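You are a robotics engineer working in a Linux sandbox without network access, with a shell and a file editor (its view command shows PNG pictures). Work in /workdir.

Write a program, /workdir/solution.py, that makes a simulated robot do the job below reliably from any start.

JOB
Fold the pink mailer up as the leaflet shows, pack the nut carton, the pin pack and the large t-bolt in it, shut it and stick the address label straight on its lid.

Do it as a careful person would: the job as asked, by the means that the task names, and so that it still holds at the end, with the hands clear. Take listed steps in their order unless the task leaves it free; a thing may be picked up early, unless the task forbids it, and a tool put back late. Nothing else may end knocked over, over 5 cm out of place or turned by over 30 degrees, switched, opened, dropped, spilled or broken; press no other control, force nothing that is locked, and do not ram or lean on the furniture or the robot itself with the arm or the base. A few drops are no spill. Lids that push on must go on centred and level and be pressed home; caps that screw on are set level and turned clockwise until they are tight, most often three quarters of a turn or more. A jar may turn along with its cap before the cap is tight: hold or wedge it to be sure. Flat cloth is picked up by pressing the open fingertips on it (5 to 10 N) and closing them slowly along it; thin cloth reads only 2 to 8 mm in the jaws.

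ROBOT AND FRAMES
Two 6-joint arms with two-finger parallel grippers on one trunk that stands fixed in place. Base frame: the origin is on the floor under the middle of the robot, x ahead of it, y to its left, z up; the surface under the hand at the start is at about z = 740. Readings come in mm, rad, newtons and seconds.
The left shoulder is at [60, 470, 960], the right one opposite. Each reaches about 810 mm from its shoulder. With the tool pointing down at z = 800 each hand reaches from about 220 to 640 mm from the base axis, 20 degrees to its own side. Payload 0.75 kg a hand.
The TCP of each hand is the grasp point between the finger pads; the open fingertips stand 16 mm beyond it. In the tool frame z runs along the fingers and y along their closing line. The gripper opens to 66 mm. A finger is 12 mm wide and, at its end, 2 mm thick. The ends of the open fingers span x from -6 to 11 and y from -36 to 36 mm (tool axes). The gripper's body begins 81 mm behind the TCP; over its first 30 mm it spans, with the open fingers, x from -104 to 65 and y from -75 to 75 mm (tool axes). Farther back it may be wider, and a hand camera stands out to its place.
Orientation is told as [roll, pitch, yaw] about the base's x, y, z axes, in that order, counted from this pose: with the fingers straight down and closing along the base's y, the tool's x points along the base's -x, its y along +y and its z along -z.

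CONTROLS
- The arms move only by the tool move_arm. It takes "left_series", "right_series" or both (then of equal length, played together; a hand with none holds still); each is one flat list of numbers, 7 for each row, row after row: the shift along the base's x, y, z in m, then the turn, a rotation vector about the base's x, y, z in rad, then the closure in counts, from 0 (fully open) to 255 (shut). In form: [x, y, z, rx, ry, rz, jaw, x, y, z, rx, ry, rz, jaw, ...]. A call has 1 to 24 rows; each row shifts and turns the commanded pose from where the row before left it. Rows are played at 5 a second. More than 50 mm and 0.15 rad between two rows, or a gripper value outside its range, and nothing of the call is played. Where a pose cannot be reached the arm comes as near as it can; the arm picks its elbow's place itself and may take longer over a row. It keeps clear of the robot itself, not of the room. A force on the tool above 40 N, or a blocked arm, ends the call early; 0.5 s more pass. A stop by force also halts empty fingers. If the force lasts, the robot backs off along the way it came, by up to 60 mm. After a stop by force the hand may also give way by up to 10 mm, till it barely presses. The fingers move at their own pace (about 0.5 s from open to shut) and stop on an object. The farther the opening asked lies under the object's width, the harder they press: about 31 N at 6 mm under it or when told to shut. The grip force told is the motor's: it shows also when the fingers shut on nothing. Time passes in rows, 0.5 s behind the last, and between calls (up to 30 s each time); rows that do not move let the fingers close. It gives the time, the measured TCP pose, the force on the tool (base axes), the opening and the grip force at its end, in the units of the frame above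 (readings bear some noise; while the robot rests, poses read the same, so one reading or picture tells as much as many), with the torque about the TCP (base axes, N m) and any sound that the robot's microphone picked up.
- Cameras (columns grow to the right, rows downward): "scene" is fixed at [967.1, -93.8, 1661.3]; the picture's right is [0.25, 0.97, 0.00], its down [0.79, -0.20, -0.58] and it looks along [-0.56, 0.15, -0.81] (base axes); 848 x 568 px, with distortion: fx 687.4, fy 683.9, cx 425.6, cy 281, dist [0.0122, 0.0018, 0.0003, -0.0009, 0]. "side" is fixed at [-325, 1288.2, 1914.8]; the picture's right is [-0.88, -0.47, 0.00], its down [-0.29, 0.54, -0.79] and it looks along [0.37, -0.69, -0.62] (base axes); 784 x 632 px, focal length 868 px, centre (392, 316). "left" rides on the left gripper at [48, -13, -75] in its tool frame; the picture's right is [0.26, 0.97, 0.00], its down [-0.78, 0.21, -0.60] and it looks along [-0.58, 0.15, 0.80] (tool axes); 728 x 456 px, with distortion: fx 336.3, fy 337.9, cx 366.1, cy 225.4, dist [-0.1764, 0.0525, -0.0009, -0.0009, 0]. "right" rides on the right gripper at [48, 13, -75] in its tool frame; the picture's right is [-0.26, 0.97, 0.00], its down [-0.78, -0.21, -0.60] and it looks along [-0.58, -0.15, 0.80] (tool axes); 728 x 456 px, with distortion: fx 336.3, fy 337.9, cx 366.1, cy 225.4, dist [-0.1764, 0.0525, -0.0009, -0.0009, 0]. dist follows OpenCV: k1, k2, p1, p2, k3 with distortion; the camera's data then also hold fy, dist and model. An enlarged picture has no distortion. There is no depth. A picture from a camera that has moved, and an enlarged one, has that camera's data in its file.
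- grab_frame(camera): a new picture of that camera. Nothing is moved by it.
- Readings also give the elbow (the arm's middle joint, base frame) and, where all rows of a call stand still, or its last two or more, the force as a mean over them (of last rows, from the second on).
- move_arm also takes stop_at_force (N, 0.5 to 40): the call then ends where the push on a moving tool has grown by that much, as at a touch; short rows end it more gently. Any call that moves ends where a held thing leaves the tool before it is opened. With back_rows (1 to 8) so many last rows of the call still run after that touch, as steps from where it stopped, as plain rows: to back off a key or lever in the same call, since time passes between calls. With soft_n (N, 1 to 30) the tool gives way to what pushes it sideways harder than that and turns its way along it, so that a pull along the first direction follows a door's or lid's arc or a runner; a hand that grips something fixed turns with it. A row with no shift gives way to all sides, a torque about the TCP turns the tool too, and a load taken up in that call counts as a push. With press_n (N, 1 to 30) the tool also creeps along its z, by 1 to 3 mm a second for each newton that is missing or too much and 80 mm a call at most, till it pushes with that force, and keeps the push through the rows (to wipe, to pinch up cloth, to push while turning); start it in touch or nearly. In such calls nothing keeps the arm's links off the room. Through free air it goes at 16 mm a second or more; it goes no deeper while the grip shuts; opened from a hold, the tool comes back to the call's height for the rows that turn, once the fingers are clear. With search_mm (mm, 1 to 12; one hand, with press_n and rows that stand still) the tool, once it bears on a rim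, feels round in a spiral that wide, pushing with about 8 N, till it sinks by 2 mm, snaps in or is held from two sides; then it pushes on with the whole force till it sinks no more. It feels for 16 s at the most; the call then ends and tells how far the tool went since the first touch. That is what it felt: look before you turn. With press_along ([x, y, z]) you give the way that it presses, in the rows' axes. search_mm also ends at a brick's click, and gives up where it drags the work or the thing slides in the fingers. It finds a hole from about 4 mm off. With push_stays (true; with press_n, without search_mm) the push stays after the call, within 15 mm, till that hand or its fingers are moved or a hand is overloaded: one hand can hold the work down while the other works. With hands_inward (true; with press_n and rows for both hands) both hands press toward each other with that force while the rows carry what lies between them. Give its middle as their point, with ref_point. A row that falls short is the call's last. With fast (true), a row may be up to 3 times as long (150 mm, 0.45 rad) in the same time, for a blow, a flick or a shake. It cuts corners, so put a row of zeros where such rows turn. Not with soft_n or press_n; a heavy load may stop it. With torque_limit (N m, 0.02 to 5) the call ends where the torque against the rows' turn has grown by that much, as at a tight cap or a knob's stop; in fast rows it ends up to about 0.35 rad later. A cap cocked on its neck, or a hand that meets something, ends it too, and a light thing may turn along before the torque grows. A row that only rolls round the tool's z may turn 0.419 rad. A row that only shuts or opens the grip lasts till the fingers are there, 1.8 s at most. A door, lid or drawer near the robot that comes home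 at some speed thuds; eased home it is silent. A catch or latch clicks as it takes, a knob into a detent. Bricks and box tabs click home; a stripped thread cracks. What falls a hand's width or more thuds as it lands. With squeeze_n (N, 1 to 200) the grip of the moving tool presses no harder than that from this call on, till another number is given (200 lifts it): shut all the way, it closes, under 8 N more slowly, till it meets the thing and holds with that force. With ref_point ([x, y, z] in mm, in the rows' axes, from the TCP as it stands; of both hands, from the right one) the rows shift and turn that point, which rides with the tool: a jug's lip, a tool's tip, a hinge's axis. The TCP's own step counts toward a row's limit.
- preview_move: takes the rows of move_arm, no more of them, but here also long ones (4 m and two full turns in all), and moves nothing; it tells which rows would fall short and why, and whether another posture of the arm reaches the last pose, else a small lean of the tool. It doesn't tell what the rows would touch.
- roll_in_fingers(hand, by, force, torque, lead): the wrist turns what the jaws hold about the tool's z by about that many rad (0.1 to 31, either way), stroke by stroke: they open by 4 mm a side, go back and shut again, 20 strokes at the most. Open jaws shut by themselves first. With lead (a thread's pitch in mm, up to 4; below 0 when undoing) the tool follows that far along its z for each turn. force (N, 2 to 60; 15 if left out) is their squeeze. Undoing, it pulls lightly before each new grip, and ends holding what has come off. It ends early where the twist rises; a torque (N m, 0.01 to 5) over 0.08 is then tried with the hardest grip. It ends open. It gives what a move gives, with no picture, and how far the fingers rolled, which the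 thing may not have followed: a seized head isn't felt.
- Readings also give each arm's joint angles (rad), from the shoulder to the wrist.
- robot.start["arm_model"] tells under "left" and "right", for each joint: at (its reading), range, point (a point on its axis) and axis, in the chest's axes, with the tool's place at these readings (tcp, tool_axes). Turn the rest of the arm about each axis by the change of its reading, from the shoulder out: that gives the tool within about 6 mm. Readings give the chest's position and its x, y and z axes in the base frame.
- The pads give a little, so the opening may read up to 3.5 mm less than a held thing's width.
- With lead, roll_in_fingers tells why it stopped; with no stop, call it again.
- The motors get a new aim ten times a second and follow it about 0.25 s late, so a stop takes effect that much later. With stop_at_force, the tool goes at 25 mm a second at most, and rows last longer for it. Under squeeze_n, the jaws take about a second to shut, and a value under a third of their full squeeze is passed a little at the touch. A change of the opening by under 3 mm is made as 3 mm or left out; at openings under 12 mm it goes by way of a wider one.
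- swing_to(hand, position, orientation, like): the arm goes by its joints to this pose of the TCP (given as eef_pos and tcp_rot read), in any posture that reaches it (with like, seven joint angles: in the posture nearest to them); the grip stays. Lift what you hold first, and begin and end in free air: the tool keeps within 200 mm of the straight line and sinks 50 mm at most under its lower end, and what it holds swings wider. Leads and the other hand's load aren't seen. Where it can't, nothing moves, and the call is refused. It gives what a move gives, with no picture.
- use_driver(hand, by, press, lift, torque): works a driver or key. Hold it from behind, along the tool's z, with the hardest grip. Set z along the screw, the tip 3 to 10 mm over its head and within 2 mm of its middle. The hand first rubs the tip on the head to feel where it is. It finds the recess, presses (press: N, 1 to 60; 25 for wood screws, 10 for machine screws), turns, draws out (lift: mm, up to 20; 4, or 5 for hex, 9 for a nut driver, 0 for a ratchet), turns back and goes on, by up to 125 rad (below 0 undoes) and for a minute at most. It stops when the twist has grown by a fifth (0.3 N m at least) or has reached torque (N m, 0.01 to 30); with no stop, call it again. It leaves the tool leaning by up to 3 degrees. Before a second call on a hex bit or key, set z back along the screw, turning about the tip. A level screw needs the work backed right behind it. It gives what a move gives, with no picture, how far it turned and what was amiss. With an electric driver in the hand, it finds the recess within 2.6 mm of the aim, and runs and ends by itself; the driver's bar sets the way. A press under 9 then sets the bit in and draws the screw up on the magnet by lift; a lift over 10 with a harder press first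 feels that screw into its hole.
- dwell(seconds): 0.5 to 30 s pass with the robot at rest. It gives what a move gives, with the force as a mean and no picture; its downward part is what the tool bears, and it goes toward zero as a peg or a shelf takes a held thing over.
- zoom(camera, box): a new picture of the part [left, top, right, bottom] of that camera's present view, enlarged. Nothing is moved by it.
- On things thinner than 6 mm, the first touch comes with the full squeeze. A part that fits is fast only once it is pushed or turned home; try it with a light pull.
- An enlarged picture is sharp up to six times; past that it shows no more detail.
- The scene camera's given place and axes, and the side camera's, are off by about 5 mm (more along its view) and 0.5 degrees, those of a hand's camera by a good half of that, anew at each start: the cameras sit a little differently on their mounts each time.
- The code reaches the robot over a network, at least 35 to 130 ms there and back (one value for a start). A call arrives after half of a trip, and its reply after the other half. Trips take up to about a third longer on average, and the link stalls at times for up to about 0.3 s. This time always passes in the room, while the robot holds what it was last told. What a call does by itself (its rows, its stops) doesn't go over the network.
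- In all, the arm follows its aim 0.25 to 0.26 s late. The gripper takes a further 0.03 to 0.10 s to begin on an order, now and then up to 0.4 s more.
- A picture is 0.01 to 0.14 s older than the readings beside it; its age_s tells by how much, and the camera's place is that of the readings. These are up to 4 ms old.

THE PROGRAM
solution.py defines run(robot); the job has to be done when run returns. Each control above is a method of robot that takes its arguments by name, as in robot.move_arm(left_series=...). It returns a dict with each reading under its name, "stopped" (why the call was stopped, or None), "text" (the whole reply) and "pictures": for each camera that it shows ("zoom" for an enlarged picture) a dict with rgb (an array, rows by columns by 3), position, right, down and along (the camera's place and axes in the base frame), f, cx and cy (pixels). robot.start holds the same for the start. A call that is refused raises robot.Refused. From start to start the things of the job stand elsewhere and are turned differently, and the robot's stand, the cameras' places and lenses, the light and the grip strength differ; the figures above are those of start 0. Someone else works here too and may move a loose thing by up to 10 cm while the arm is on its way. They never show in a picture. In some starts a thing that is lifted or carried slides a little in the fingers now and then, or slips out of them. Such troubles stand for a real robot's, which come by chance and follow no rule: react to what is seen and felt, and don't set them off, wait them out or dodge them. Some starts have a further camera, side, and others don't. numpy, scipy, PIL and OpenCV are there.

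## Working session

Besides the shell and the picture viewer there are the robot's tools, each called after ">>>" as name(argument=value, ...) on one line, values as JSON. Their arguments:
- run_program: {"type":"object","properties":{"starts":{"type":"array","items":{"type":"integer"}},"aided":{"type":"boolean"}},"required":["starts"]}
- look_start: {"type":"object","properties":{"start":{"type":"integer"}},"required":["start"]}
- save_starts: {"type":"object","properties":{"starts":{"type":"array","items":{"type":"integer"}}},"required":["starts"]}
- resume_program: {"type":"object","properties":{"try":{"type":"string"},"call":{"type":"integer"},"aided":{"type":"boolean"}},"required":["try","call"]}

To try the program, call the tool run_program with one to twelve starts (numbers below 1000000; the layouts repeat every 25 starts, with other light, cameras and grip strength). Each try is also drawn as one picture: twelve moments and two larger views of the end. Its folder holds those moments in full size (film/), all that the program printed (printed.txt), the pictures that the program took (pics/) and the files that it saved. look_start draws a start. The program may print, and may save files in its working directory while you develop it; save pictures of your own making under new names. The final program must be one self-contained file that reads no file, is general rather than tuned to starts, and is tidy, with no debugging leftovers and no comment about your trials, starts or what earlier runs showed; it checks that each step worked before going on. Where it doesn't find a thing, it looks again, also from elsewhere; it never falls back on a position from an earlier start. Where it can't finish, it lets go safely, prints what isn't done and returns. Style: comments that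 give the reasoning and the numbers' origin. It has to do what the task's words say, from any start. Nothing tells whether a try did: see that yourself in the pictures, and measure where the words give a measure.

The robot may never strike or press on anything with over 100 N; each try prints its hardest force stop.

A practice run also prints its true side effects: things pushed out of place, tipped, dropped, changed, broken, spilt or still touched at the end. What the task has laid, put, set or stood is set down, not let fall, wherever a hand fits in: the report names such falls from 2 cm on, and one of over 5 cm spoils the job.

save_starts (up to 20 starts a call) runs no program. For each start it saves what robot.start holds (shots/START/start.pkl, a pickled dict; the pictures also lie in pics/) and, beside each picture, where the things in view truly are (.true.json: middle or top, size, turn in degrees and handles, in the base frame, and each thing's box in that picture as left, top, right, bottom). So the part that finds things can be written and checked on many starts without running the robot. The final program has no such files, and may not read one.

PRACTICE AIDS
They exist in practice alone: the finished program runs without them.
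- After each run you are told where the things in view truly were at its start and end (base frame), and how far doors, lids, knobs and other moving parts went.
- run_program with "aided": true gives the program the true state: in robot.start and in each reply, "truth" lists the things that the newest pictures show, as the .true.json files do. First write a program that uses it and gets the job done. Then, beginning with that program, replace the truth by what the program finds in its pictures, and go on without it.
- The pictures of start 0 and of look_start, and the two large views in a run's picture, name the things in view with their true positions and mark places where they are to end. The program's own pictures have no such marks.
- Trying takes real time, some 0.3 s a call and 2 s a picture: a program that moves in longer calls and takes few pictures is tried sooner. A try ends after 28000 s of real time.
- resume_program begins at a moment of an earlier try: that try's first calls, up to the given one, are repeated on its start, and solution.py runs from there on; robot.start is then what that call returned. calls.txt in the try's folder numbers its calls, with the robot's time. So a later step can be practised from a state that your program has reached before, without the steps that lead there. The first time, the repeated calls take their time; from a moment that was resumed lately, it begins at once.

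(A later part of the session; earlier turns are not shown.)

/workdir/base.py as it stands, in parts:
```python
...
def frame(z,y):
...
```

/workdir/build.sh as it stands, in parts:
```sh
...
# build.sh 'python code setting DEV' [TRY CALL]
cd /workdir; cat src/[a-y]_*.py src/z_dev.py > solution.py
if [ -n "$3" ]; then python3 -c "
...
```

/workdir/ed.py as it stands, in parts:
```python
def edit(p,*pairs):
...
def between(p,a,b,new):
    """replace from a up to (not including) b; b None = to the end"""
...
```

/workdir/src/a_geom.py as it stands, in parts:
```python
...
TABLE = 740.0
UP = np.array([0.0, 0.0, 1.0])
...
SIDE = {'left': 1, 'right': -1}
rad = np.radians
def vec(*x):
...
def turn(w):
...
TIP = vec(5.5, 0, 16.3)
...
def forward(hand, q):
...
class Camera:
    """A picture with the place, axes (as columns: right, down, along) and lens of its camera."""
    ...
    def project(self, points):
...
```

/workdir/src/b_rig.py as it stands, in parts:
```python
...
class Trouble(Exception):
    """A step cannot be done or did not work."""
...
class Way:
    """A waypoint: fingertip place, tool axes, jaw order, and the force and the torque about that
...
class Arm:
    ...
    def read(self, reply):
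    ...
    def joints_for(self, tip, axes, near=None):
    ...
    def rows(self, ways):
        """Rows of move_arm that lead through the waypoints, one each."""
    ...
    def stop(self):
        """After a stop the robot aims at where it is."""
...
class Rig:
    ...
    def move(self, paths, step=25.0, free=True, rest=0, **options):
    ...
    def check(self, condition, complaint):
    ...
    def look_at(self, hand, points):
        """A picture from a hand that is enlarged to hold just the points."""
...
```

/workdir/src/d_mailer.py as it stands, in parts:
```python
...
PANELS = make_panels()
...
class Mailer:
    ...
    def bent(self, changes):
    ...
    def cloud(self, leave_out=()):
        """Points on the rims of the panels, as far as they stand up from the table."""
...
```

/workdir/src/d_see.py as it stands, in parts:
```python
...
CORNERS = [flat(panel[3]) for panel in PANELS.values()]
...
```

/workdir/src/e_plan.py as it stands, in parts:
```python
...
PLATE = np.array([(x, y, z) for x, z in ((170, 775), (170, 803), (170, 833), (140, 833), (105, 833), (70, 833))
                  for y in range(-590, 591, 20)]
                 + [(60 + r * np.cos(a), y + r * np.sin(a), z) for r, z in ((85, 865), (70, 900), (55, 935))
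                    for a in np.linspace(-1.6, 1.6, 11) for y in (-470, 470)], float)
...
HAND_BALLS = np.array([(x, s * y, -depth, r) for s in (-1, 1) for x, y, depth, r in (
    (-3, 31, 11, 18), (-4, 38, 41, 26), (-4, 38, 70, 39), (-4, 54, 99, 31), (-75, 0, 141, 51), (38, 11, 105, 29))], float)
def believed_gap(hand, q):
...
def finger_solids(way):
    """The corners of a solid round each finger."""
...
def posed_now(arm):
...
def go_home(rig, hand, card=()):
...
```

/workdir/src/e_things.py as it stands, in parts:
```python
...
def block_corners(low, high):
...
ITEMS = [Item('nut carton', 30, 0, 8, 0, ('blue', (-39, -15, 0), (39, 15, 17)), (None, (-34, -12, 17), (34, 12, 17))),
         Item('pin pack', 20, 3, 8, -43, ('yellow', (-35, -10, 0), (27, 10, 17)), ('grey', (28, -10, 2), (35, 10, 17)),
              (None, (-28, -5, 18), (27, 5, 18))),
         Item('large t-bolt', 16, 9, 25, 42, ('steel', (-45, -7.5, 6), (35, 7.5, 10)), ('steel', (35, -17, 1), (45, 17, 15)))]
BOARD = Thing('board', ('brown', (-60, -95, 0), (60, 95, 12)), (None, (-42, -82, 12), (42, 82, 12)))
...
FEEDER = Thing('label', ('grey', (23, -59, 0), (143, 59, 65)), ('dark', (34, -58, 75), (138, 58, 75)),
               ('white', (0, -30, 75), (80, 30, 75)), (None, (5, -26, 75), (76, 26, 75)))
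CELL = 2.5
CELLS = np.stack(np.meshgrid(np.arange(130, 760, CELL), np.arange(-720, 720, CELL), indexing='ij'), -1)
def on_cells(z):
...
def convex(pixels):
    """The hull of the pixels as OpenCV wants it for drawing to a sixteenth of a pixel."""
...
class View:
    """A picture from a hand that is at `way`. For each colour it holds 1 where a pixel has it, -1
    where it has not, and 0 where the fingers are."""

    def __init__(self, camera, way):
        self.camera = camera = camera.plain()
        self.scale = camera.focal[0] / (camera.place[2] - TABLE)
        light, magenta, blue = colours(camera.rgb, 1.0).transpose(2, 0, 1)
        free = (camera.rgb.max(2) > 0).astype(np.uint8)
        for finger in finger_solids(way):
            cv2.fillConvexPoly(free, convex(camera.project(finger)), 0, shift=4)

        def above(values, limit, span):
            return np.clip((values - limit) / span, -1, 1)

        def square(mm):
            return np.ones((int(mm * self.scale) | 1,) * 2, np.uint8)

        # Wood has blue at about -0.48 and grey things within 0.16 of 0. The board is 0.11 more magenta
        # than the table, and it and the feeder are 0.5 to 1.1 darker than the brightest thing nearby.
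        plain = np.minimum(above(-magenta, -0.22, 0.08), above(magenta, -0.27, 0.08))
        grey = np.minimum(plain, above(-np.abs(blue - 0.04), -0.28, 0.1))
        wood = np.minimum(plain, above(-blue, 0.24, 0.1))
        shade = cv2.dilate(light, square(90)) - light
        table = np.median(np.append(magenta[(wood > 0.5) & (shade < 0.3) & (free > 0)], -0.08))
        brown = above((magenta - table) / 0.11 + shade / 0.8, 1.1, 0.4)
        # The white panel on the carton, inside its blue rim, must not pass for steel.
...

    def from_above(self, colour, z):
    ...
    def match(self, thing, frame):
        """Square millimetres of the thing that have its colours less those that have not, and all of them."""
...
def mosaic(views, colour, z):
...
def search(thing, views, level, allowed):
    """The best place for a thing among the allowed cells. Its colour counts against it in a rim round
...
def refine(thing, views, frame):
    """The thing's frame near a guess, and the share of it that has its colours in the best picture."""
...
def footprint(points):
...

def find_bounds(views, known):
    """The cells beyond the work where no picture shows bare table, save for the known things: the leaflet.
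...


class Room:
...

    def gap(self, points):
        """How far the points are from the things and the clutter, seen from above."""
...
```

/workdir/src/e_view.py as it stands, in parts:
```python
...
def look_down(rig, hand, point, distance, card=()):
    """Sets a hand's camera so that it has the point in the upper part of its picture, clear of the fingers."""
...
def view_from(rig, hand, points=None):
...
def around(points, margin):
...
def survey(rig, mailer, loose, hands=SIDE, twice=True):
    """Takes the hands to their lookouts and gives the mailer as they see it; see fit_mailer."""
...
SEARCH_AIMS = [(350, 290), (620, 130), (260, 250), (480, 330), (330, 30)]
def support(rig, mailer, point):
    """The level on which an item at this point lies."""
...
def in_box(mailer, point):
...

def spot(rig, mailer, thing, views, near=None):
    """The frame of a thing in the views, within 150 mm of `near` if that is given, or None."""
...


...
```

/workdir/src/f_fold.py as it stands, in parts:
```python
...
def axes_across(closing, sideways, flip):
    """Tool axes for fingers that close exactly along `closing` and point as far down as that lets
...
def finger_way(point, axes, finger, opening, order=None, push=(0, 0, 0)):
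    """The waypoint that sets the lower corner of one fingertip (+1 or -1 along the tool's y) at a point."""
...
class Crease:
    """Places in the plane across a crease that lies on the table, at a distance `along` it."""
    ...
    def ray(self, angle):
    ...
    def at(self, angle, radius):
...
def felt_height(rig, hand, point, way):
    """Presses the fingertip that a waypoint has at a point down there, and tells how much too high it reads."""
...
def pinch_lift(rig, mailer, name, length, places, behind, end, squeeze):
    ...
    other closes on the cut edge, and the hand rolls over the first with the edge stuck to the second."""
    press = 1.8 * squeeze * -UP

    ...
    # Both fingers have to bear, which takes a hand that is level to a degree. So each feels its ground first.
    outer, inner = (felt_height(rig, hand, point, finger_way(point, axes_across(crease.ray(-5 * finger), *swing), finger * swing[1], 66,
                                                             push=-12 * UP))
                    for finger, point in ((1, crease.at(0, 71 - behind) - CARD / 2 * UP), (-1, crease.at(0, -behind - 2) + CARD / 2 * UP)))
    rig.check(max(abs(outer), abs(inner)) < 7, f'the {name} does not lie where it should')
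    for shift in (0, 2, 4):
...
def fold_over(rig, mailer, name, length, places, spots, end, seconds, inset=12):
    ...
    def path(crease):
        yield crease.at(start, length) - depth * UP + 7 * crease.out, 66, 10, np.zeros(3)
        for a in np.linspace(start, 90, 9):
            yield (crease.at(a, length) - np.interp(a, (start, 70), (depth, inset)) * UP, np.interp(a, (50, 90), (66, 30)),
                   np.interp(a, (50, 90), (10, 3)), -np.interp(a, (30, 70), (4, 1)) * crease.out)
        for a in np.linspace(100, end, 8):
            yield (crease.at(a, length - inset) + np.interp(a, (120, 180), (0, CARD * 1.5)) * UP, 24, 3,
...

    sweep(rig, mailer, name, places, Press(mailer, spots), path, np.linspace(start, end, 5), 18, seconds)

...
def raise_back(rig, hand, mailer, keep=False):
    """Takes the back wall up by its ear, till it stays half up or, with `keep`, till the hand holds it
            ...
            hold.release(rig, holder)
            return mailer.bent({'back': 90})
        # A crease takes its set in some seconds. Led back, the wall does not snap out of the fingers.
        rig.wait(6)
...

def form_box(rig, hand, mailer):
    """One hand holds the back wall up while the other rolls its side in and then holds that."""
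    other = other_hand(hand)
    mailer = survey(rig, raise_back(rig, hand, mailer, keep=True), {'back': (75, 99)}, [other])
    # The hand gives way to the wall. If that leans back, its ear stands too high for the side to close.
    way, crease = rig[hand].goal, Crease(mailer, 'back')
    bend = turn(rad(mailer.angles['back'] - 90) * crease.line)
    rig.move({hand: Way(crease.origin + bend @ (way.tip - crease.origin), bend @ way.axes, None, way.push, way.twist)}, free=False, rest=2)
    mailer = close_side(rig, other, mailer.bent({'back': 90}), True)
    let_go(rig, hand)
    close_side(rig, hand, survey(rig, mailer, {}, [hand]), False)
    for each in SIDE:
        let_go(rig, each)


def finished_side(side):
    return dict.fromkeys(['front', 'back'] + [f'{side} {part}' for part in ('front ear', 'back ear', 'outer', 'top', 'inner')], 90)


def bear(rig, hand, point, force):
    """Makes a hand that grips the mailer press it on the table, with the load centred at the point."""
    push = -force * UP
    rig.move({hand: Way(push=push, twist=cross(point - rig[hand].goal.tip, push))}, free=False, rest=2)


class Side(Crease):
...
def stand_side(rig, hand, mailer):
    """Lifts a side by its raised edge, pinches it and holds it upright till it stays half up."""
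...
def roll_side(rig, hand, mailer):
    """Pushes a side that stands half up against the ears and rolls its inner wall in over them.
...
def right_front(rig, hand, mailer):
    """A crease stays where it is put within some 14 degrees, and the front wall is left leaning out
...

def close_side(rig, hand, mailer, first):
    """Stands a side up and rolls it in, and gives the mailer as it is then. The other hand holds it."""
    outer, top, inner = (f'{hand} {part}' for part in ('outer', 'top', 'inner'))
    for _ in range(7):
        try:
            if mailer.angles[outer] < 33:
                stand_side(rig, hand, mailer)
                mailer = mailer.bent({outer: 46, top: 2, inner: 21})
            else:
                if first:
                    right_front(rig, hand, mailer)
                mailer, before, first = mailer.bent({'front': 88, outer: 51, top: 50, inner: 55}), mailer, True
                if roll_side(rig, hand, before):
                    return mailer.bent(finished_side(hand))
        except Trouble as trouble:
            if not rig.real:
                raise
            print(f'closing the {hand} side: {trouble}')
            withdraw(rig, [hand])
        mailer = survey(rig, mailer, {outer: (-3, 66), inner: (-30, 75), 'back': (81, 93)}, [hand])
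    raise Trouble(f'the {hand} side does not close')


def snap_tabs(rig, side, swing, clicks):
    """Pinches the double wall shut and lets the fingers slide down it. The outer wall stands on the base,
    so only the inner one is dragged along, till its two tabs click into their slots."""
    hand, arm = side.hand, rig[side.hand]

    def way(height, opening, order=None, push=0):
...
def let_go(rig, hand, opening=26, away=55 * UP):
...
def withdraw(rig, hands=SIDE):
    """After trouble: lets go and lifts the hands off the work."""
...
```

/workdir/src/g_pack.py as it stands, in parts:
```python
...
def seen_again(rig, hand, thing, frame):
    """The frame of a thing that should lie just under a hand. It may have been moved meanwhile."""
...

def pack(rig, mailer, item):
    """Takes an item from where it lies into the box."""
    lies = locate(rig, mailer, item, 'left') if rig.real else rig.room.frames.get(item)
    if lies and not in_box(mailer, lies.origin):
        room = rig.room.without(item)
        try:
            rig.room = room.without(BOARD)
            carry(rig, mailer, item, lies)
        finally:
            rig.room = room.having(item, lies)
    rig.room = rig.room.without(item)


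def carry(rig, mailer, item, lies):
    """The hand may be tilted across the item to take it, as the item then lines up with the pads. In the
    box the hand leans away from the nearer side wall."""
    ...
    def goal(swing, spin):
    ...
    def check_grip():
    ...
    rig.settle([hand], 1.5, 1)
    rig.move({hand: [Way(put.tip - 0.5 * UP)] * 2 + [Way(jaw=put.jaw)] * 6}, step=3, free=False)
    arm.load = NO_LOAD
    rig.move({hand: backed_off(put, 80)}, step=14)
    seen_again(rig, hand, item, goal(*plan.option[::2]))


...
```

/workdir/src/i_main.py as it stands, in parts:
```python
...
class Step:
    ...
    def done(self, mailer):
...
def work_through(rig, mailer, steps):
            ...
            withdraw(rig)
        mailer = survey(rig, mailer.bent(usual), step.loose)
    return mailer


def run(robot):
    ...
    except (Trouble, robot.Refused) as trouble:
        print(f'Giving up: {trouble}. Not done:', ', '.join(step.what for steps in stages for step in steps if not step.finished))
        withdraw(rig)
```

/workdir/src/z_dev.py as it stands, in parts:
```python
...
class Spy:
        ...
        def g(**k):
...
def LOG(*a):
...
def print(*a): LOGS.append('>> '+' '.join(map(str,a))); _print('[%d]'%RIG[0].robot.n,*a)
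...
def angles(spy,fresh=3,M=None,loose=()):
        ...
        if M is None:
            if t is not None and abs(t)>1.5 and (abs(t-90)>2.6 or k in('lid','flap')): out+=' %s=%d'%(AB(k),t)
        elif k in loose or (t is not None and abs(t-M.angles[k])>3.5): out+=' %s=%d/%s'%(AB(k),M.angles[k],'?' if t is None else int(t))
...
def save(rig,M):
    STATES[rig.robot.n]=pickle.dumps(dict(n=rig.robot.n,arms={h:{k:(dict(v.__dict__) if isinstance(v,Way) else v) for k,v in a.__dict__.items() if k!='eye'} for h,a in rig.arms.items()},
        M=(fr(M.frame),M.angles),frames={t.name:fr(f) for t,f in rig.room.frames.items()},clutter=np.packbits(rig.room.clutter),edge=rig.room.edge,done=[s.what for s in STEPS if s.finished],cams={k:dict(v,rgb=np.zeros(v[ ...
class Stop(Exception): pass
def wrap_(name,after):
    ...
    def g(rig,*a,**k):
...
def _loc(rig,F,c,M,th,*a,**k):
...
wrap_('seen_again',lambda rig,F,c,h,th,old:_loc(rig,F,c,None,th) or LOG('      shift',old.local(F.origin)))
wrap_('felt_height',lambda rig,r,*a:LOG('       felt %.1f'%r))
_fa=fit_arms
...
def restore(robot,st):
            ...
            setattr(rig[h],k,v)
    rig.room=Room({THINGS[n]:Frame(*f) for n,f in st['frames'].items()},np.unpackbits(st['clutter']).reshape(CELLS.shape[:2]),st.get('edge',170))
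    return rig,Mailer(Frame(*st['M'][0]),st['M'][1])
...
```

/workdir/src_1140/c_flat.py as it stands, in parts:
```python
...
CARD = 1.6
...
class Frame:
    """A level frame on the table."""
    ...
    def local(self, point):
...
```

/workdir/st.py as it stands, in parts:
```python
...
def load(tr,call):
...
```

```bash
cd /workdir; cat > /tmp/c.py <<'E'
import pickle,glob,re
for s in range(8):
    L=open(f'runs/058_start{s}/log.txt').read(); a=int(re.search(r'(\d+) == form the box',L)[1]); m=re.search(r'(\d+) == pack the nut',L); b=int(m[1]) if m else 999
    out=[]
    for f in sorted(glob.glob(f'runs/058_start{s}/view_*.pkl')):
        n=int(f[-8:-4])
        if a<=n<=b:
            T=pickle.load(open(f,'rb'))['truth']; g=lambda k:'%.1f%s'%(T[k]['now'],'' if T[k]['call']>n-4 else '*')
            out.append(f"{n}:{g('front wall')}/{g('back wall')}/{g('lid')}")
    print(s,' '.join(out))
E
python3 /tmp/c.py; for s in 0 1 7; do echo "== $s"; grep -A14 "== lift the front 1" runs/058_start$s/log.txt | cut -c1-230; done
```

```text
0 349:79.2*/37.7*/-0.4* 367:79.2/86.6/-0.4 382:80.5/86.4/-0.4 419:87.7/88.3/-0.5 432:87.7/88.3/-0.5 462:89.0*/89.0*/-0.5*
1 455:79.9*/40.9*/-0.4* 472:79.9/87.6/-0.4 486:80.2/91.7/-0.4 540:85.2/92.1/-1.2 596:87.7/92.1/-1.3 652:87.7/92.0/-5.7 709:87.7/92.1/-6.7 765:87.5/91.0/-6.4 818:84.7/90.2/-6.5 825:82.7*/43.1*/-7.8* 827:82.7*/43.1*/-7.8* 830:82.7*/43.1*/-7.8* 833:82.7*/43.1*/-7.8*
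2 343:79.8*/40.8*/-0.1* 361:80.0/86.0/-0.3 375:82.0/83.0/-0.3 406:88.2/85.3/-0.3 420:88.2/85.4/-0.3 456:89.1*/89.0*/-0.3*
3 372:79.7*/37.9*/-0.3* 390:79.7/86.5/-0.3 404:80.0/88.8/-0.3 408:80.0/88.8/-0.3 439:88.3/89.1/0.1 452:88.3/89.1/0.1 465:88.3/89.0/0.1 499:89.1*/89.0*/0.2*
4 398:79.3*/38.9*/-0.3* 416:79.3/85.2/-0.3 431:80.9/84.4/-0.3 462:89.5/85.7/-0.3 475:89.5/85.7/-0.3 510:89.1*/88.9*/-0.2*
5 488:82.7*/39.9*/-0.3* 505:82.7/84.7/-0.4 519:84.9/82.2/-0.4 532:85.7/81.4/-0.4 588:89.0/82.8/-0.4 617:87.5/84.4/-0.4 631:87.6/85.0/-0.4 665:89.1*/89.1*/-0.4*
6 399:78.6*/41.3*/-4.3* 417:78.6/87.8/-4.4 431:78.9/91.7/-4.4 486:85.9/92.1/-5.3 531:88.8/91.2/-5.4 544:88.9/91.1/-5.4 557:88.9/91.1/-5.3 592:89.2*/90.8*/-5.1*
7 450:79.1*/40.9*/-0.3* 468:79.1/88.3/-0.3 483:79.1/91.0/-0.3 497:79.1/92.1/-0.3 553:86.0/91.8/-1.1 607:88.8/91.8/-9.0 663:89.3/91.9/-7.6 719:89.3/91.8/-8.1 772:89.3/91.8/-9.7 780:85.6/43.0*/-9.4* 783:85.6*/43.0*/-9.4* 786:85.6*/43.0*/-9.4* 789:85.6*/43.0*/-9.4*
== 0
 112 == lift the front 1
     plan front l ([-40.0, -0.2, 1.0], 0.4)
       felt 0.2
       felt 0.9
   ! call 124 stopped in row 24 (left hand): the force on the tool passed its limit at 40 N (the readings are from after the stop); the commande
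   trouble in pinch_lift 1599 ('l dP [0. 0. 0.] F [-7.  9. 27.] op 56.2', array([271.7,  55.6, 758.4])) ('r dP [-1.8  0.4  1.3] F [ 2.  1. -0.] op 64.7', array([ 318.2, -244.6,  951.3]))
>> lift the front: a move was stopped: stopped in row 24 (left hand): the force on the tool passed its limit at 40 N (the readings are from after the stop); the commanded pose is now the measured one
 132  226s seen (335.8 -4.4 -19.9) true (337 -6 -19) t0 front=13/? sh [0.89, 0.94]
 132 == fold the front 1
     plan front l ([-70.0, -0.2, 1.0], 1.1) ([22.0, -20.0, 0.55, 0.9, 2.36], 0.4)
 153  276s seen (336.3 -4.5 -19.8) true (337 -6 -20) t0 front=89/? lfe=-11/-12 rfe=-11/-12 sh [0.88, 0.96]
 153 == lift the left back ear 1
     plan left back ear l ([0.0, 0.5, 1.0], 1.7)
       felt -0.8
       felt -1.0
== 1
 129 == lift the front 1
     plan front r ([-40.0, 0.2, 1.0], 0.3)
       felt -2.3
       felt -1.1
   ! call 141 stopped in row 2 (right hand): the force on the tool passed its limit at 40 N (the readings are from after the stop); the commande
   trouble in pinch_lift 1600 ('l dP [-1.2  0.3  3.8] F [-0.  1. -0.] op 64.1', array([308.8, 195.3, 953.8])) ('r dP [0. 0. 0.] F [-3. -2.  5.] op 63.7', array([294.7,  41.3, 758.6]))
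>> lift the front: a move was stopped: stopped in row 2 (right hand): the force on the tool passed its limit at 40 N (the readings are from after the stop); the commanded pose is now the measured one
 150  265s seen (340.0 -60.6 -39.6) true (339 -60 -39) t0 front=9/? sh [0.87, 0.96]
 150 == fold the front 1
     plan front l ([-70.0, -0.2, 1.0], 1.0) ([22.0, -50.0, 0.35, 0.9, 3.14], 0.4)
 170  314s seen (341.7 -61.4 -40.1) true (340 -60 -40) t0 front=11/? lfe=3/0 rfe=0/? sh [0.9, 0.96]
 170 == fold the front 2
     plan front l ([-70.0, -0.2, 1.0], 1.1) ([22.0, -50.0, 0.35, 0.9, 3.14], 0.4)
 190  364s seen (343.4 -62.6 -41.2) true (342 -61 -41) t0 front=11/10 lfe=2/0 rfe=0/? sh [0.88, 0.97]
 190 == fold the front 3
== 7
 149 == lift the front 1
     plan front l ([-65.0, -0.2, 1.0], 1.0)
   ! call 153 left hand out of reach, approached as far as the arm can: row 2 (row 2: the arm would meet the robot's body; short by 4.0 mm and 0
   trouble in felt_height 1536 ('l dP [0. 0. 0.] F [ 1.  2. 18.] op 64.4', array([261.7,  64.1, 745.2])) ('r dP [ 1.3 -0.8  1.2] F [ 4.  2. -1.] op 64.4', array([ 311.3, -245.8,  951.2]))
>> lift the front: a move was stopped: a row fell short
   ! call 157 left hand out of reach, approached as far as the arm can: row 1 (row 1: the arm would meet the robot's body; short by 18.0 mm and 
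   trouble in let_go 1948 ('l dP [0. 0. 0.] F [ 3. -1. 16.] op 64.4', array([262.6,  64.1, 745.9])) ('r dP [ 0.8 -1.1  0.6] F [ 3.  1. -1.] op 64.4', array([ 310.8, -246.1,  950.6]))
>> a move was stopped: a row fell short
 163  267s seen (337.5 -13.0 -10.4) true (337 -15 -10) t0 front=1/? sh [0.91, 0.94]
 163 == lift the front 2
     plan front l ([-65.0, -0.2, 1.0], 1.2)
   ! call 167 left hand out of reach, approached as far as the arm can: row 2 (row 2: the arm would meet the robot's body; short by 13.0 mm and 
   trouble in felt_height 1536 ('l dP [0. 0. 0.] F [ 2.  4. 14.] op 64.4', array([264.6,  65.8, 746.2])) ('r dP [ 0.5 -0.7  1. ] F [ 2.  1. -1.] op 64.4', array([ 310.5, -245.7,  951. ]))
>> lift the front: a move was stopped: a row fell short
 175  288s seen (337.6 -14.0 -10.2) true (337 -15 -10) t0 front=-1/? sh [0.92, 0.93]
```

```bash
cd /workdir; grep -A30 "== lift the front 1" runs/058_start7/log.txt | cut -c1-330 | grep -E "call|plan|==" ; cat > w1.py <<'E'
from st import *
rig,M=load('058_start7',149); arm=rig['left']
print(arm.offsets*57.3,arm.shift,M.frame.origin,np.degrees(M.frame.yaw))
cr=Crease(M,'front',-65); swing=(-.2,1)
for finger,point in ((1, cr.at(0, 71 - 3.5) - CARD / 2 * UP), (-1, cr.at(0, -3.5 - 2) + CARD / 2 * UP)):
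    w=finger_way(point, axes_across(cr.ray(-5 * finger), *swing), finger * swing[1], 66, push=-12 * UP)
    arm.q=arm.joints_for(w.tip+20*UP,w.axes); arm.stop(); arm.rows([w]); print(finger,w.tip,believed_gap('left',arm.end),believed_gap('left',arm.aim),arm.aim)
    tcp,axes=forward('left',arm.aim); balls = tcp + (HAND_BALLS[:, :3] + TIP) @ axes.T; print((np.hypot((balls[:, 0] - 170).clip(0), (balls[:, 2] - 823).clip(0)) - HAND_BALLS[:, 3]))
for t in (-1.4,0,17):
    w=finger_way(cr.at(0,-3.5),axes_across(cr.ray(t),*swing),-1,66); print(t,believed_gap('left',arm.joints_for(w.tip,w.axes)))
E
python3 w1.py
```

```text
 149 == lift the front 1
     plan front l ([-65.0, -0.2, 1.0], 1.0)
   ! call 153 left hand out of reach, approached as far as the arm can: row 2 (row 2: the arm would meet the robot's body; short by 4.0 mm and 0
   ! call 157 left hand out of reach, approached as far as the arm can: row 1 (row 1: the arm would meet the robot's body; short by 18.0 mm and 
 163 == lift the front 2
     plan front l ([-65.0, -0.2, 1.0], 1.2)
   ! call 167 left hand out of reach, approached as far as the arm can: row 2 (row 2: the arm would meet the robot's body; short by 13.0 mm and 
 175 == lift the front 3
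     plan front l ([-65.0, -0.2, 1.0], 1.3)
   ! call 179 left hand out of reach, approached as far as the arm can: row 2 (row 2: the arm would meet the robot's body; short by 15.0 mm and 
 187 == lift the front 4
     plan front l ([-65.0, -0.2, 1.0], 0.9)
     plan mailer l ([5.0, 115.0, 0.15, 0.0, 4.71], 0.0) ([5.0, -115.0, 0.15, 0.0, 4.71], 0.0)
     plan mailer l ([5.0, 115.0, 0.15, 0.0, 4.71], 0.0) ([5.0, -115.0, 0.15, 0.0, 4.71], 0.0)
[-0.3  0.2 -0.2  1.  -0.4  2.3] [-1.4  2.4  2.7] [338.3 -13.3 740. ] -10.321137930103257
1 [262.2  61.1 744. ] 5.364025466204843 0.6717276779720578 [1.1 0.6 1.9 0.1 0.5 2.3]
[ 98.3  96.3  82.4 104.9  53.8  54.8  38.4  23.    9.    0.7  53.8  33.5]
-1 [269.5  59.8 745.6] 31.16793181733908 22.96137517019244 [1.  0.7 1.7 0.3 0.7 2.1]
[105.2 108.5  99.7 127.3  79.   80.   45.3  35.1  26.2  23.   79.   59. ]
-1.4 16.045700232848652
0 18.76393002767719
17 46.57644110107465
```

```bash
cd /workdir
cat > /tmp/e.py <<'E'
from ed import *
# A
between('f_fold.py',"def form_box(","def finished_side",'''def form_box(rig, hand, mailer):
    """One hand holds the back wall up while the other rolls its side in and then holds that."""
    other = other_hand(hand)
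    mailer = close_side(rig, other, survey(rig, raise_back(rig, hand, mailer, keep=True), STANDING, [other]), True)
    let_go(rig, hand)
    close_side(rig, hand, survey(rig, mailer, STANDING, [hand]), False)
    for each in SIDE:
        let_go(rig, each)


STANDING = {'back': (75, 93), 'lid': (-12, 3)}


def right_back(rig, holder, mailer):
    """A side closes only on a back wall at 83 to 90 degrees. Leaning out, the wall holds its ear too high;
    leaning in, it is in the way itself. The hand that holds it is moved to put that right."""
    if 83 < mailer.angles['back'] < 89.5:
        return mailer
    way, crease = rig[holder].goal, Crease(mailer, 'back')
    bend = turn(rad(mailer.angles['back'] - 86) * crease.line)
    rig.move({holder: Way(crease.origin + bend @ (way.tip - crease.origin), bend @ way.axes, None, way.push, way.twist)}, free=False, rest=2)
    return mailer.bent({'back': 86})


''')
between('f_fold.py',"def close_side(","def snap_tabs",'''def close_side(rig, hand, mailer, first):
    """Stands a side up and rolls it in, and gives the mailer as it is then. The other hand holds the
    back wall if this is the first side, and else the side that is closed."""
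    outer, top, inner = (f'{hand} {part}' for part in ('outer', 'top', 'inner'))
    front_is_up = not first
    for _ in range(8):
        try:
            if mailer.angles[outer] < 33:
                stand_side(rig, hand, mailer)
                mailer = mailer.bent({outer: 46, top: 2, inner: 21})
            else:
                if first:
                    mailer = right_back(rig, other_hand(hand), mailer)
                if not front_is_up:
                    right_front(rig, hand, mailer)
                mailer, before, front_is_up = mailer.bent({'front': 88, outer: 51, top: 42, inner: 65}), mailer, False
                if roll_side(rig, hand, before):
                    return mailer.bent({**finished_side(hand), 'back': 87})
        except Trouble as trouble:
            if not rig.real:
                raise
            print(f'closing the {hand} side: {trouble}')
            withdraw(rig, [hand])
        mailer = survey(rig, mailer, {outer: (-3, 75), inner: (-6, 105), **STANDING}, [hand])
    raise Trouble(f'the {hand} side does not close')


''')
edit('f_fold.py',("return mailer.bent({'back': 90})\n        # A crease","return mailer.bent({'back': 86})\n        # A crease"),
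# B
("""    outer, inner = (felt_height(rig, hand, point, finger_way(point, axes_across(crease.ray(-5 * finger), *swing), finger * swing[1], 66,
                                                             push=-12 * UP))
                    for finger, point in ((1, crease.at(0, 71 - behind) - CARD / 2 * UP), (-1, crease.at(0, -behind - 2) + CARD / 2 * UP)))
""","""    outer, inner = (felt_height(rig, hand, point, finger_way(point, axes_across(crease.ray(-5 * finger), *swing), finger * swing[1], 66,
                                                             push=-12 * UP))
                    for finger, point in ((1, crease.at(0, 40) + CARD / 2 * UP), (-1, crease.at(0, -behind - 2) + CARD / 2 * UP)))
"""),
("press = 1.8 * squeeze * -UP","press = min(1.8 * squeeze, 19.5) * -UP"),
# C
("""        for a in np.linspace(start, 90, 9):
            yield (crease.at(a, length) - np.interp(a, (start, 70), (depth, inset)) * UP, np.interp(a, (50, 90), (66, 30)),
                   np.interp(a, (50, 90), (10, 3)), -np.interp(a, (30, 70), (4, 1)) * crease.out)
""","""        for a in np.r_[start, start, start + 3, np.linspace(start + 8, 90, 9)]:
            yield (crease.at(a, length) - np.interp(a, (start, 70), (depth, inset)) * UP, np.interp(a, (50, 90), (66, 30)),
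                   np.interp(a, (50, 90), (10, 3)), -np.interp(a, (15, 30, 70), (5.5, 4, 1)) * crease.out)
"""),
("np.linspace(start, end, 5), 18, seconds)","np.linspace(start, end, 5), 21, seconds)"))
# D
edit('e_things.py',
('''    """A picture from a hand that is at `way`. For each colour it holds 1 where a pixel has it, -1
    where it has not, and 0 where the fingers are."""

    def __init__(self, camera, way):''','''    """A picture from a hand that is at `way`. For each colour it holds 1 where a pixel has it, -1
    where it has not, and 0 where the fingers are or, if a window is given by its corners, outside that."""

    def __init__(self, camera, way, window=None):'''),
('''        for finger in finger_solids(way):''','''        if window is not None:
            free &= cv2.fillConvexPoly(0 * free, convex(camera.project(window)), 1, shift=4)
        for finger in finger_solids(way):'''))
between('e_things.py',"def find_bounds(","    def gap(self, points)",'''def table_top(views):
    """The cells of the table, as far as the pictures show it. Thin strips of its colour are other things."""
    bare = cv2.morphologyEx(np.uint8(mosaic(views, 'wood', TABLE) > 0.3), cv2.MORPH_OPEN, np.ones((13, 13)))
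    _, parts, sizes, _ = cv2.connectedComponentsWithStats(cv2.dilate(bare, np.ones((5, 5))))
    large = (sizes[:, cv2.CC_STAT_AREA] > 0.1 * bare.sum())[parts] & (bare > 0)
    return footprint(CELLS[large]) if large.any() else bare


def find_clutter(views, known):
    """The cells beyond the work where no picture shows bare table, save for the known things: the leaflet."""
    wood = np.array([view.from_above('wood', TABLE) for view in views])
    bare = cv2.morphologyEx(np.uint8(wood.max(0) > 0.5), cv2.MORPH_OPEN, np.ones((5, 5)))
    taken = (wood.min(0) < -0.5) & (bare == 0) & (CELLS[..., 0] > 480) & (np.abs(CELLS[..., 1]) < 370)
    for points in known:
        taken &= footprint(points) == 0
    return cv2.morphologyEx(np.uint8(taken), cv2.MORPH_OPEN, np.ones((11, 11)))


class Room:
    """All that the hands and the mailer have to keep clear of. frames tells where the things stand."""

    def __init__(self, frames, clutter=np.zeros(CELLS.shape[:2], np.uint8), table=np.uint8(CELLS[..., 0] > 170)):
        self.frames, self.clutter, self.table = frames, clutter, table
        (self.edge, right), (_, left) = CELLS[table > 0].min(0), CELLS[table > 0].max(0)
        solids = [frame(thing.rims) for thing, frame in frames.items()]
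        # The clutter is taken for a wall on its near side, leaning back less than the leaflet does.
        walls = [(CELLS[column.argmax(), 0, 0] + 0.2 * z, y, TABLE + z) for column, y in zip(clutter.T[::8], CELLS[0, ::8, 1])
                 if column.any() for z in range(0, 300, 30)]
        # Rails and the like stand beyond the ends of the table.
        walls += [(x, y, TABLE + z) for x in range(280, 620, 35) for y in (right - 110, left + 110) for z in range(40, 330, 35)]
        self.points = np.vstack([PLATE, walls, *solids])
        low = [footprint(points[points[:, 2] < TABLE + 70]) for points in solids]
        self.gaps = [CELL * cv2.distanceTransform(np.uint8(cells == 0), cv2.DIST_L2, 5).clip(max=999)
                     for cells in (sum(low, 0 * clutter), clutter)]

    def having(self, thing, frame):
        return Room({**self.frames, thing: frame}, self.clutter, self.table)

    def without(self, *things):
        return Room({thing: frame for thing, frame in self.frames.items() if thing not in things}, self.clutter, self.table)

''')
between('e_view.py',"def spot(",None,'''def stands_alone(thing, views, frame):
    """Tells whether a thing's colours end where the thing does, as those of a rail or the floor do not."""
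    size = np.ptp(thing.rims, axis=0)[:2] + 4
    beside = [Frame(*frame(*by * size, 0)[:2], frame.yaw, frame.origin[2]) for by in ((1, 0), (-1, 0), (0, 1), (0, -1))]
    here, *others = (sum(view.match(thing, each)[0] for view in views) for each in (frame, *beside))
    return sorted(others)[-2] < 0.3 * here


def spot(rig, mailer, thing, views, near=None):
    """The frame of a thing on the table, within 150 mm of `near` if that is given, or None."""
    allowed = (CELLS[..., 0] > 180) & (rig.room.table > 0)
    if near:
        allowed &= np.linalg.norm(CELLS - near(thing.middle)[:2], axis=2) < 150
    frame = search(thing, views, near.origin[2] if near else TABLE, allowed)
    if thing in ITEMS:
        frame.origin[2] = support(rig, mailer, frame.origin)
    frame, share = refine(thing, views, frame)
    return frame if share > (0.4 if near else 0.25) and stands_alone(thing, views, frame) else None


def spot_in_box(rig, mailer, item):
    """The frame of an item in the box, or None. From their lookouts the hands each see its far half."""
    for hand in SIDE:
        go_home(rig, hand, mailer.cloud())
    mouth = mailer.frame(block_corners((-52, -80, 58), (52, 80, 58)))
    views = [View(rig.look_at(hand, around(mouth, 15)), posed_now(rig[hand]).way, mouth) for hand in SIDE]
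    frame = search(item, views, TABLE + CARD, footprint(mailer.frame(block_corners((-42, -70, 0), (42, 70, 0)))) > 0)
    frame, share = refine(item, views, frame)
    return frame if share > 0.2 and in_box(mailer, frame.origin) else None


def locate(rig, mailer, thing, hand, views=None):
    """Looks closely at a thing where it was last seen. If it is not there, both hands search the table
    for it; their pictures are added to `views`."""
    card, views = mailer.cloud(), [] if views is None else views

    def confirm(guess):
        for each in (hand, other_hand(hand)) if guess else ():
            if look_down(rig, each, guess(thing.middle), 330 if thing is FEEDER else 420, card):
                return spot(rig, mailer, thing, [view_from(rig, each, around(guess(thing.rims), 45))], guess)

    def looks():
        last = rig.room.frames.get(thing)
        if last and not in_box(mailer, last.origin):
            yield confirm(last)
        if thing in ITEMS:
            yield spot_in_box(rig, mailer, thing)
        for each, (x, y) in ((each, aim) for each in (hand, other_hand(hand)) for aim in SEARCH_AIMS):
            if look_down(rig, each, vec(x, y * SIDE[each] - 90 * (each == 'right'), TABLE), 460, card):
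                views.append(view_from(rig, each))
                yield confirm(spot(rig, mailer, thing, views[-1:]))

    for frame in filter(None, looks()):
        rig.room = rig.room.having(thing, frame)
        return frame
    raise Trouble(f'the {thing.name} is not to be seen')


def look_round(rig, mailer, views):
    """Finds the board with its items, the label's feeder, the leaflet and the extent of the table."""
    for hand, things in (('left', [BOARD, *ITEMS]), ('right', [FEEDER])):
        locate(rig, mailer, things[0], hand, views)
        view = view_from(rig, hand, around(rig.room.frames[things[0]](things[0].rims), 45))
        views.append(view_from(rig, hand))
        for item in things[1:]:
            frame = spot(rig, mailer, item, [view], rig.room.frames[BOARD])
            rig.room = rig.room.having(item, frame) if frame else rig.room
        if look_down(rig, hand, vec(650, -75 + 125 * SIDE[hand], TABLE), 460):
            views.append(view_from(rig, hand))
        go_home(rig, hand)
    known = [mailer.point(*each) for each in zip(PANELS, CORNERS)]
    things = [frame(thing.rims) for thing, frame in rig.room.frames.items()]
    table = footprint(np.vstack([on_cells(TABLE)[table_top(views) > 0], *known, *things]))
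    known += [frame(around(thing.rims, 35)) for thing, frame in rig.room.frames.items()]
    rig.room = Room(rig.room.frames, find_clutter(views, known), table)
''')
between('g_pack.py',"def pack(","def carry(",'''def pack(rig, mailer, item):
    """Takes an item from where it lies into the box."""
    lies = locate(rig, mailer, item, 'left') if rig.real else rig.room.frames.get(item)
    if lies and not in_box(mailer, lies.origin):
        room = rig.room
        try:
            rig.room = room.without(item, BOARD)
            carry(rig, mailer, item, lies)
        finally:
            rig.room = room
        rig.check(not rig.real or spot_in_box(rig, mailer, item), f'the {item.name} is not in the box')
    rig.room = rig.room.without(item)


''')
edit('g_pack.py',("    seen_again(rig, hand, item, goal(*plan.option[::2]))\n",""),
("""    rig.move({hand: [Way(put.tip - 0.5 * UP)] * 2 + [Way(jaw=put.jaw)] * 6}, step=3, free=False)
""","""    rig.move({hand: [Way(put.tip - 0.5 * UP)] * 2 + [Way(jaw=put.jaw)] * 6}, step=3, free=False)
"""))
edit('i_main.py',("""step.what for steps in stages for step in steps if not step.finished""","""step.what for steps in stages for step in steps if not step.finished"""),
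("""        mailer = survey(rig, mailer.bent(usual), step.loose)
    return mailer""","""        mailer = survey(rig, mailer.bent(usual), step.loose)
        for each in steps:
            each.finished = each.done(mailer)
    return mailer"""))
edit('z_dev.py',("edge=rig.room.edge,","table=np.packbits(rig.room.table),"),
("st.get('edge',170))","np.unpackbits(st['table']).reshape(CELLS.shape[:2]) if 'table' in st else np.uint8(CELLS[...,0]>st['edge']))"),
("wrap_('felt_height'","wrap_('spot_in_box',lambda rig,F,c,M,th:_loc(rig,F,c,M,th) if F else LOG('      NOT in box',th.name))\nwrap_('look_round',lambda rig,r,c,M,views:LOG('   table',CELLS[rig.room.table>0].min(0),CELLS[rig.room.table>0].max(0)) or cv2.imwrite('table.png',np.dstack([np.uint8(127+127*mosaic(views,'wood',TABLE)),rig.room.table*255,rig.room.clutter*255])[::-1,::-1]))\nwrap_('felt_height'"),
("if t is not None and abs(t)>1.5 and (abs(t-90)>2.6 or k in('lid','flap'))","if t is not None and abs(t)>1.5 and (abs(t-90)>2.6 or k in('lid','flap','front','back'))"))
E
python3 /tmp/e.py; sed -i "s/st.get('edge',170))/np.unpackbits(st['table']).reshape(CELLS.shape[:2]) if 'table' in st else np.uint8(CELLS[...,0]>st['edge']))/" st.py
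cat > t_box.py <<'E'
from st import *
import re
for s in (0,2,3,4,5,6):
    L=open(f'runs/058_start{s}/log.txt').read(); a=int(re.search(r'(\d+) == pack the nut',L)[1]); S=pickle.load(open(f'runs/058_start{s}/states.pkl','rb'))
    for n in [n for n in sorted(S) if n>=a][:4 if s==0 else 3]:
        rig,M=load(f'058_start{s}',n); V=pickle.load(open(f'runs/058_start{s}/view_{n:04d}.pkl','rb'))
        mouth = M.frame(block_corners((-52, -80, 58), (52, 80, 58)))
        views=[View(Camera(*c),posed_now(rig[h]).way,mouth) for c,h in zip(V['cams'],SIDE)]; out=[]
        for item in ITEMS:
            f = search(item, views, TABLE + CARD, footprint(M.frame(block_corners((-42, -70, 0), (42, 70, 0)))) > 0)
            f, share = refine(item, views, f); t=V['truth'][item.name]['centre']
            out.append('%s %.2f %s true %s'%(item.name[:3],share,M.frame.local(f.origin)[:2].round(),M.frame.local(t)[:2].round() if in_box(M,t) else '-'))
        print(s,n,' | '.join(out))
E
python3 t_box.py
```

```text
0 462 nut 0.00 [-93.  69.] true - | pin 0.00 [-103.  101.] true - | lar 0.00 [-103.   95.] true -
0 484 nut 0.66 [8. 0.] true [9. 0.] | pin -0.22 [-38. -32.] true - | lar -0.40 [ -9. -30.] true -
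0 507 nut 0.66 [ 8. -0.] true [ 8. -1.] | pin 0.50 [ 15. -59.] true [ 14. -46.] | lar 0.00 [-76. -97.] true -
0 531 nut 0.78 [6. 0.] true [ 6. -0.] | pin 0.52 [ 13. -60.] true [ 12. -45.] | lar 0.25 [ 4. 44.] true [ 4. 42.]
2 456 nut 0.00 [-80. -60.] true - | pin 0.00 [-80. -45.] true - | lar 0.00 [-86. -49.] true -
2 478 nut 0.52 [ 8. -1.] true [11.  2.] | pin -0.19 [-34. -35.] true - | lar -0.29 [ 6. 38.] true -
2 504 nut 0.62 [8. 0.] true [11.  3.] | pin 0.44 [ 14. -55.] true [ 13. -38.] | lar -0.07 [20. 11.] true -
3 499 nut 0.00 [-91. 107.] true - | pin 0.00 [-79.  84.] true - | lar 0.00 [-79.  91.] true -
3 522 nut 0.55 [13.  1.] true [ 6. -2.] | pin -0.28 [-49.  -0.] true - | lar -0.20 [ -2. -25.] true -
3 546 nut 0.50 [13.  1.] true [ 6. -2.] | pin 0.08 [ 11. -45.] true [  5. -45.] | lar -0.27 [29. 46.] true -
4 510 nut 0.00 [-80. -59.] true - | pin 0.00 [-88. -71.] true - | lar 0.00 [-77. -57.] true -
4 533 nut 0.63 [11.  0.] true [ 5. -3.] | pin -0.26 [-51.  -0.] true - | lar -0.12 [13. 32.] true -
4 557 nut 0.56 [12.  0.] true [ 6. -2.] | pin 0.46 [  9. -55.] true [  3. -44.] | lar -0.24 [20. 12.] true -
5 665 nut 0.00 [-102.  -69.] true - | pin 0.00 [-79. -70.] true - | lar 0.00 [-70. -99.] true -
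5 686 nut 0.42 [8. 1.] true [10.  6.] | pin -0.23 [-31. -35.] true - | lar -0.29 [-9. 28.] true -
5 708 nut 0.60 [8. 1.] true [10.  6.] | pin 0.07 [ 15. -43.] true [ 13. -36.] | lar -0.03 [-9. 16.] true -
6 592 nut 0.00 [-79. -62.] true - | pin 0.00 [-82. -50.] true - | lar 0.00 [-70. -63.] true -
6 613 nut 0.57 [ 9. -0.] true [ 6. -4.] | pin -0.17 [-28. -36.] true - | lar -0.30 [56. -3.] true -
6 637 nut 0.63 [9. 1.] true [ 5. -3.] | pin 0.32 [ 16. -55.] true [ 11. -44.] | lar -0.01 [-6. 14.] true -
```

```bash
cd /workdir; cat > /tmp/e.py <<'E'
from ed import *
between('e_view.py',"def spot_in_box(","def locate(",'''def spot_in_box(rig, mailer, item):
    """The frame of an item in the box, or None. Only what is seen through the box's mouth counts."""
    mouth, floor = (mailer.frame(block_corners((-u, -v, z), (u, v, z))) for u, v, z in ((52, 80, 58), (42, 70, 0)))
    for hand in SIDE:
        if look_down(rig, hand, mailer.frame(0, item.place / 2, 0), 270, mailer.cloud()):
            views = [View(rig.look_at(hand, np.vstack([mouth, floor])), posed_now(rig[hand]).way, mouth)]
            frame, share = refine(item, views, search(item, views, TABLE + CARD, footprint(floor) > 0))
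            # Steel mirrors the pink walls, so that only a strip of it has its own colour.
            if share > 0.12 and in_box(mailer, frame.origin):
                return frame


''')
edit('g_pack.py',("""    rig.move({hand: [Way(put.tip - 0.5 * UP)] * 2 + [Way(jaw=put.jaw)] * 6}, step=3, free=False)
""","""    rig.move({hand: Way(put.tip - 0.5 * UP)}, step=3, free=False)
    check_grip()
    rig.move({hand: [Way(jaw=put.jaw)] * 5}, free=False)
"""))
edit('z_dev.py',("wrap_('spot_in_box',","_rf=refine\ndef refine(th,v,f):\n    r=_rf(th,v,f); LOG('        share',th.name,'%.2f'%r[1]); return r\nwrap_('spot_in_box',"))
E
python3 /tmp/e.py; cat > t_tab.py <<'E'
from lib import *
import sys
exec(open('t_things.py').read().split('if __name__')[0]) if 0 else None
E
sed -n 1,30p t_things.py
```

```text
from mos import *
import time,sys
def way_of(c,h):
    g=SIDE[h]; m=np.column_stack([unit((.26*g,.97,0)),unit((-.78,.21*g,-.6)),unit((-.58,.15*g,.8))]); R=c.axes@np.linalg.inv(m)
    return Way(c.place+R@(TIP-vec(48,-13*g,-75)),R,OPEN)
def views(D):
    A=arms(D); cal=[(h,A[h].true_camera(Camera(p),st)) for h,st,p,ok in D['views']]
    return [View(c,way_of(c,h)) for h,c in cal],{k:View(Camera(*D[k]),way_of(Camera(*D[k]),k[0])) for k in D if isinstance(k,tuple)}
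def tf(D,n):
    T=D['truth']; B=tblank(T); Bc=Frame(*D['B']); t=T[{'board':'sample board','label':'address label'}.get(n,n)]
    F=Frame(*Bc(B.local(vec(*t['centre'])))[:2],rad(t['yaw']+(90 if n=='label' else -90))+Bc.yaw-B.yaw,740 if n in('board','label') else 752)
    return Frame(*F(-40,0,0)[:2],F.yaw) if n=='label' else F
def d(F,T,sym): return '%4.1f %4.1f %4.1f'%(*T.local(F.origin)[:2],(np.degrees(F.yaw-T.yaw)+sym/2)%sym-sym/2)
if __name__=='__main__':
  for s in ST:
    D=load(s); cal,V=views(D); out='%2d'%s; t0=time.time()
    for th,h in[(BOARD,'left'),(FEEDER,'right')]+[(i,'left') for i in ITEMS]:
        T=tf(D,th.name); sym=180 if th.name in('board','nut carton') else 360; ok=(CELLS[...,0]>190)&(CELLS[...,0]<620)
        if th in(BOARD,FEEDER):
            vs=[V[h,0],V[h,1],cal[6],cal[13]]; F,sh=refine(th,vs,search(th,vs,T.origin[2],ok&(CELLS[...,1]*SIDE[h]>0))); out+=' | rough '+d(F,T,sym)+' %.2f'%sh
        vs=[V[h,'z']]; F,sh=refine(th,vs,search(th,vs,T.origin[2],ok)); out+=' | '+th.name[:3]+' '+d(F,T,sym)+' %.2f'%sh
    print(out,'%.0fs'%(time.time()-t0),flush=True)
```

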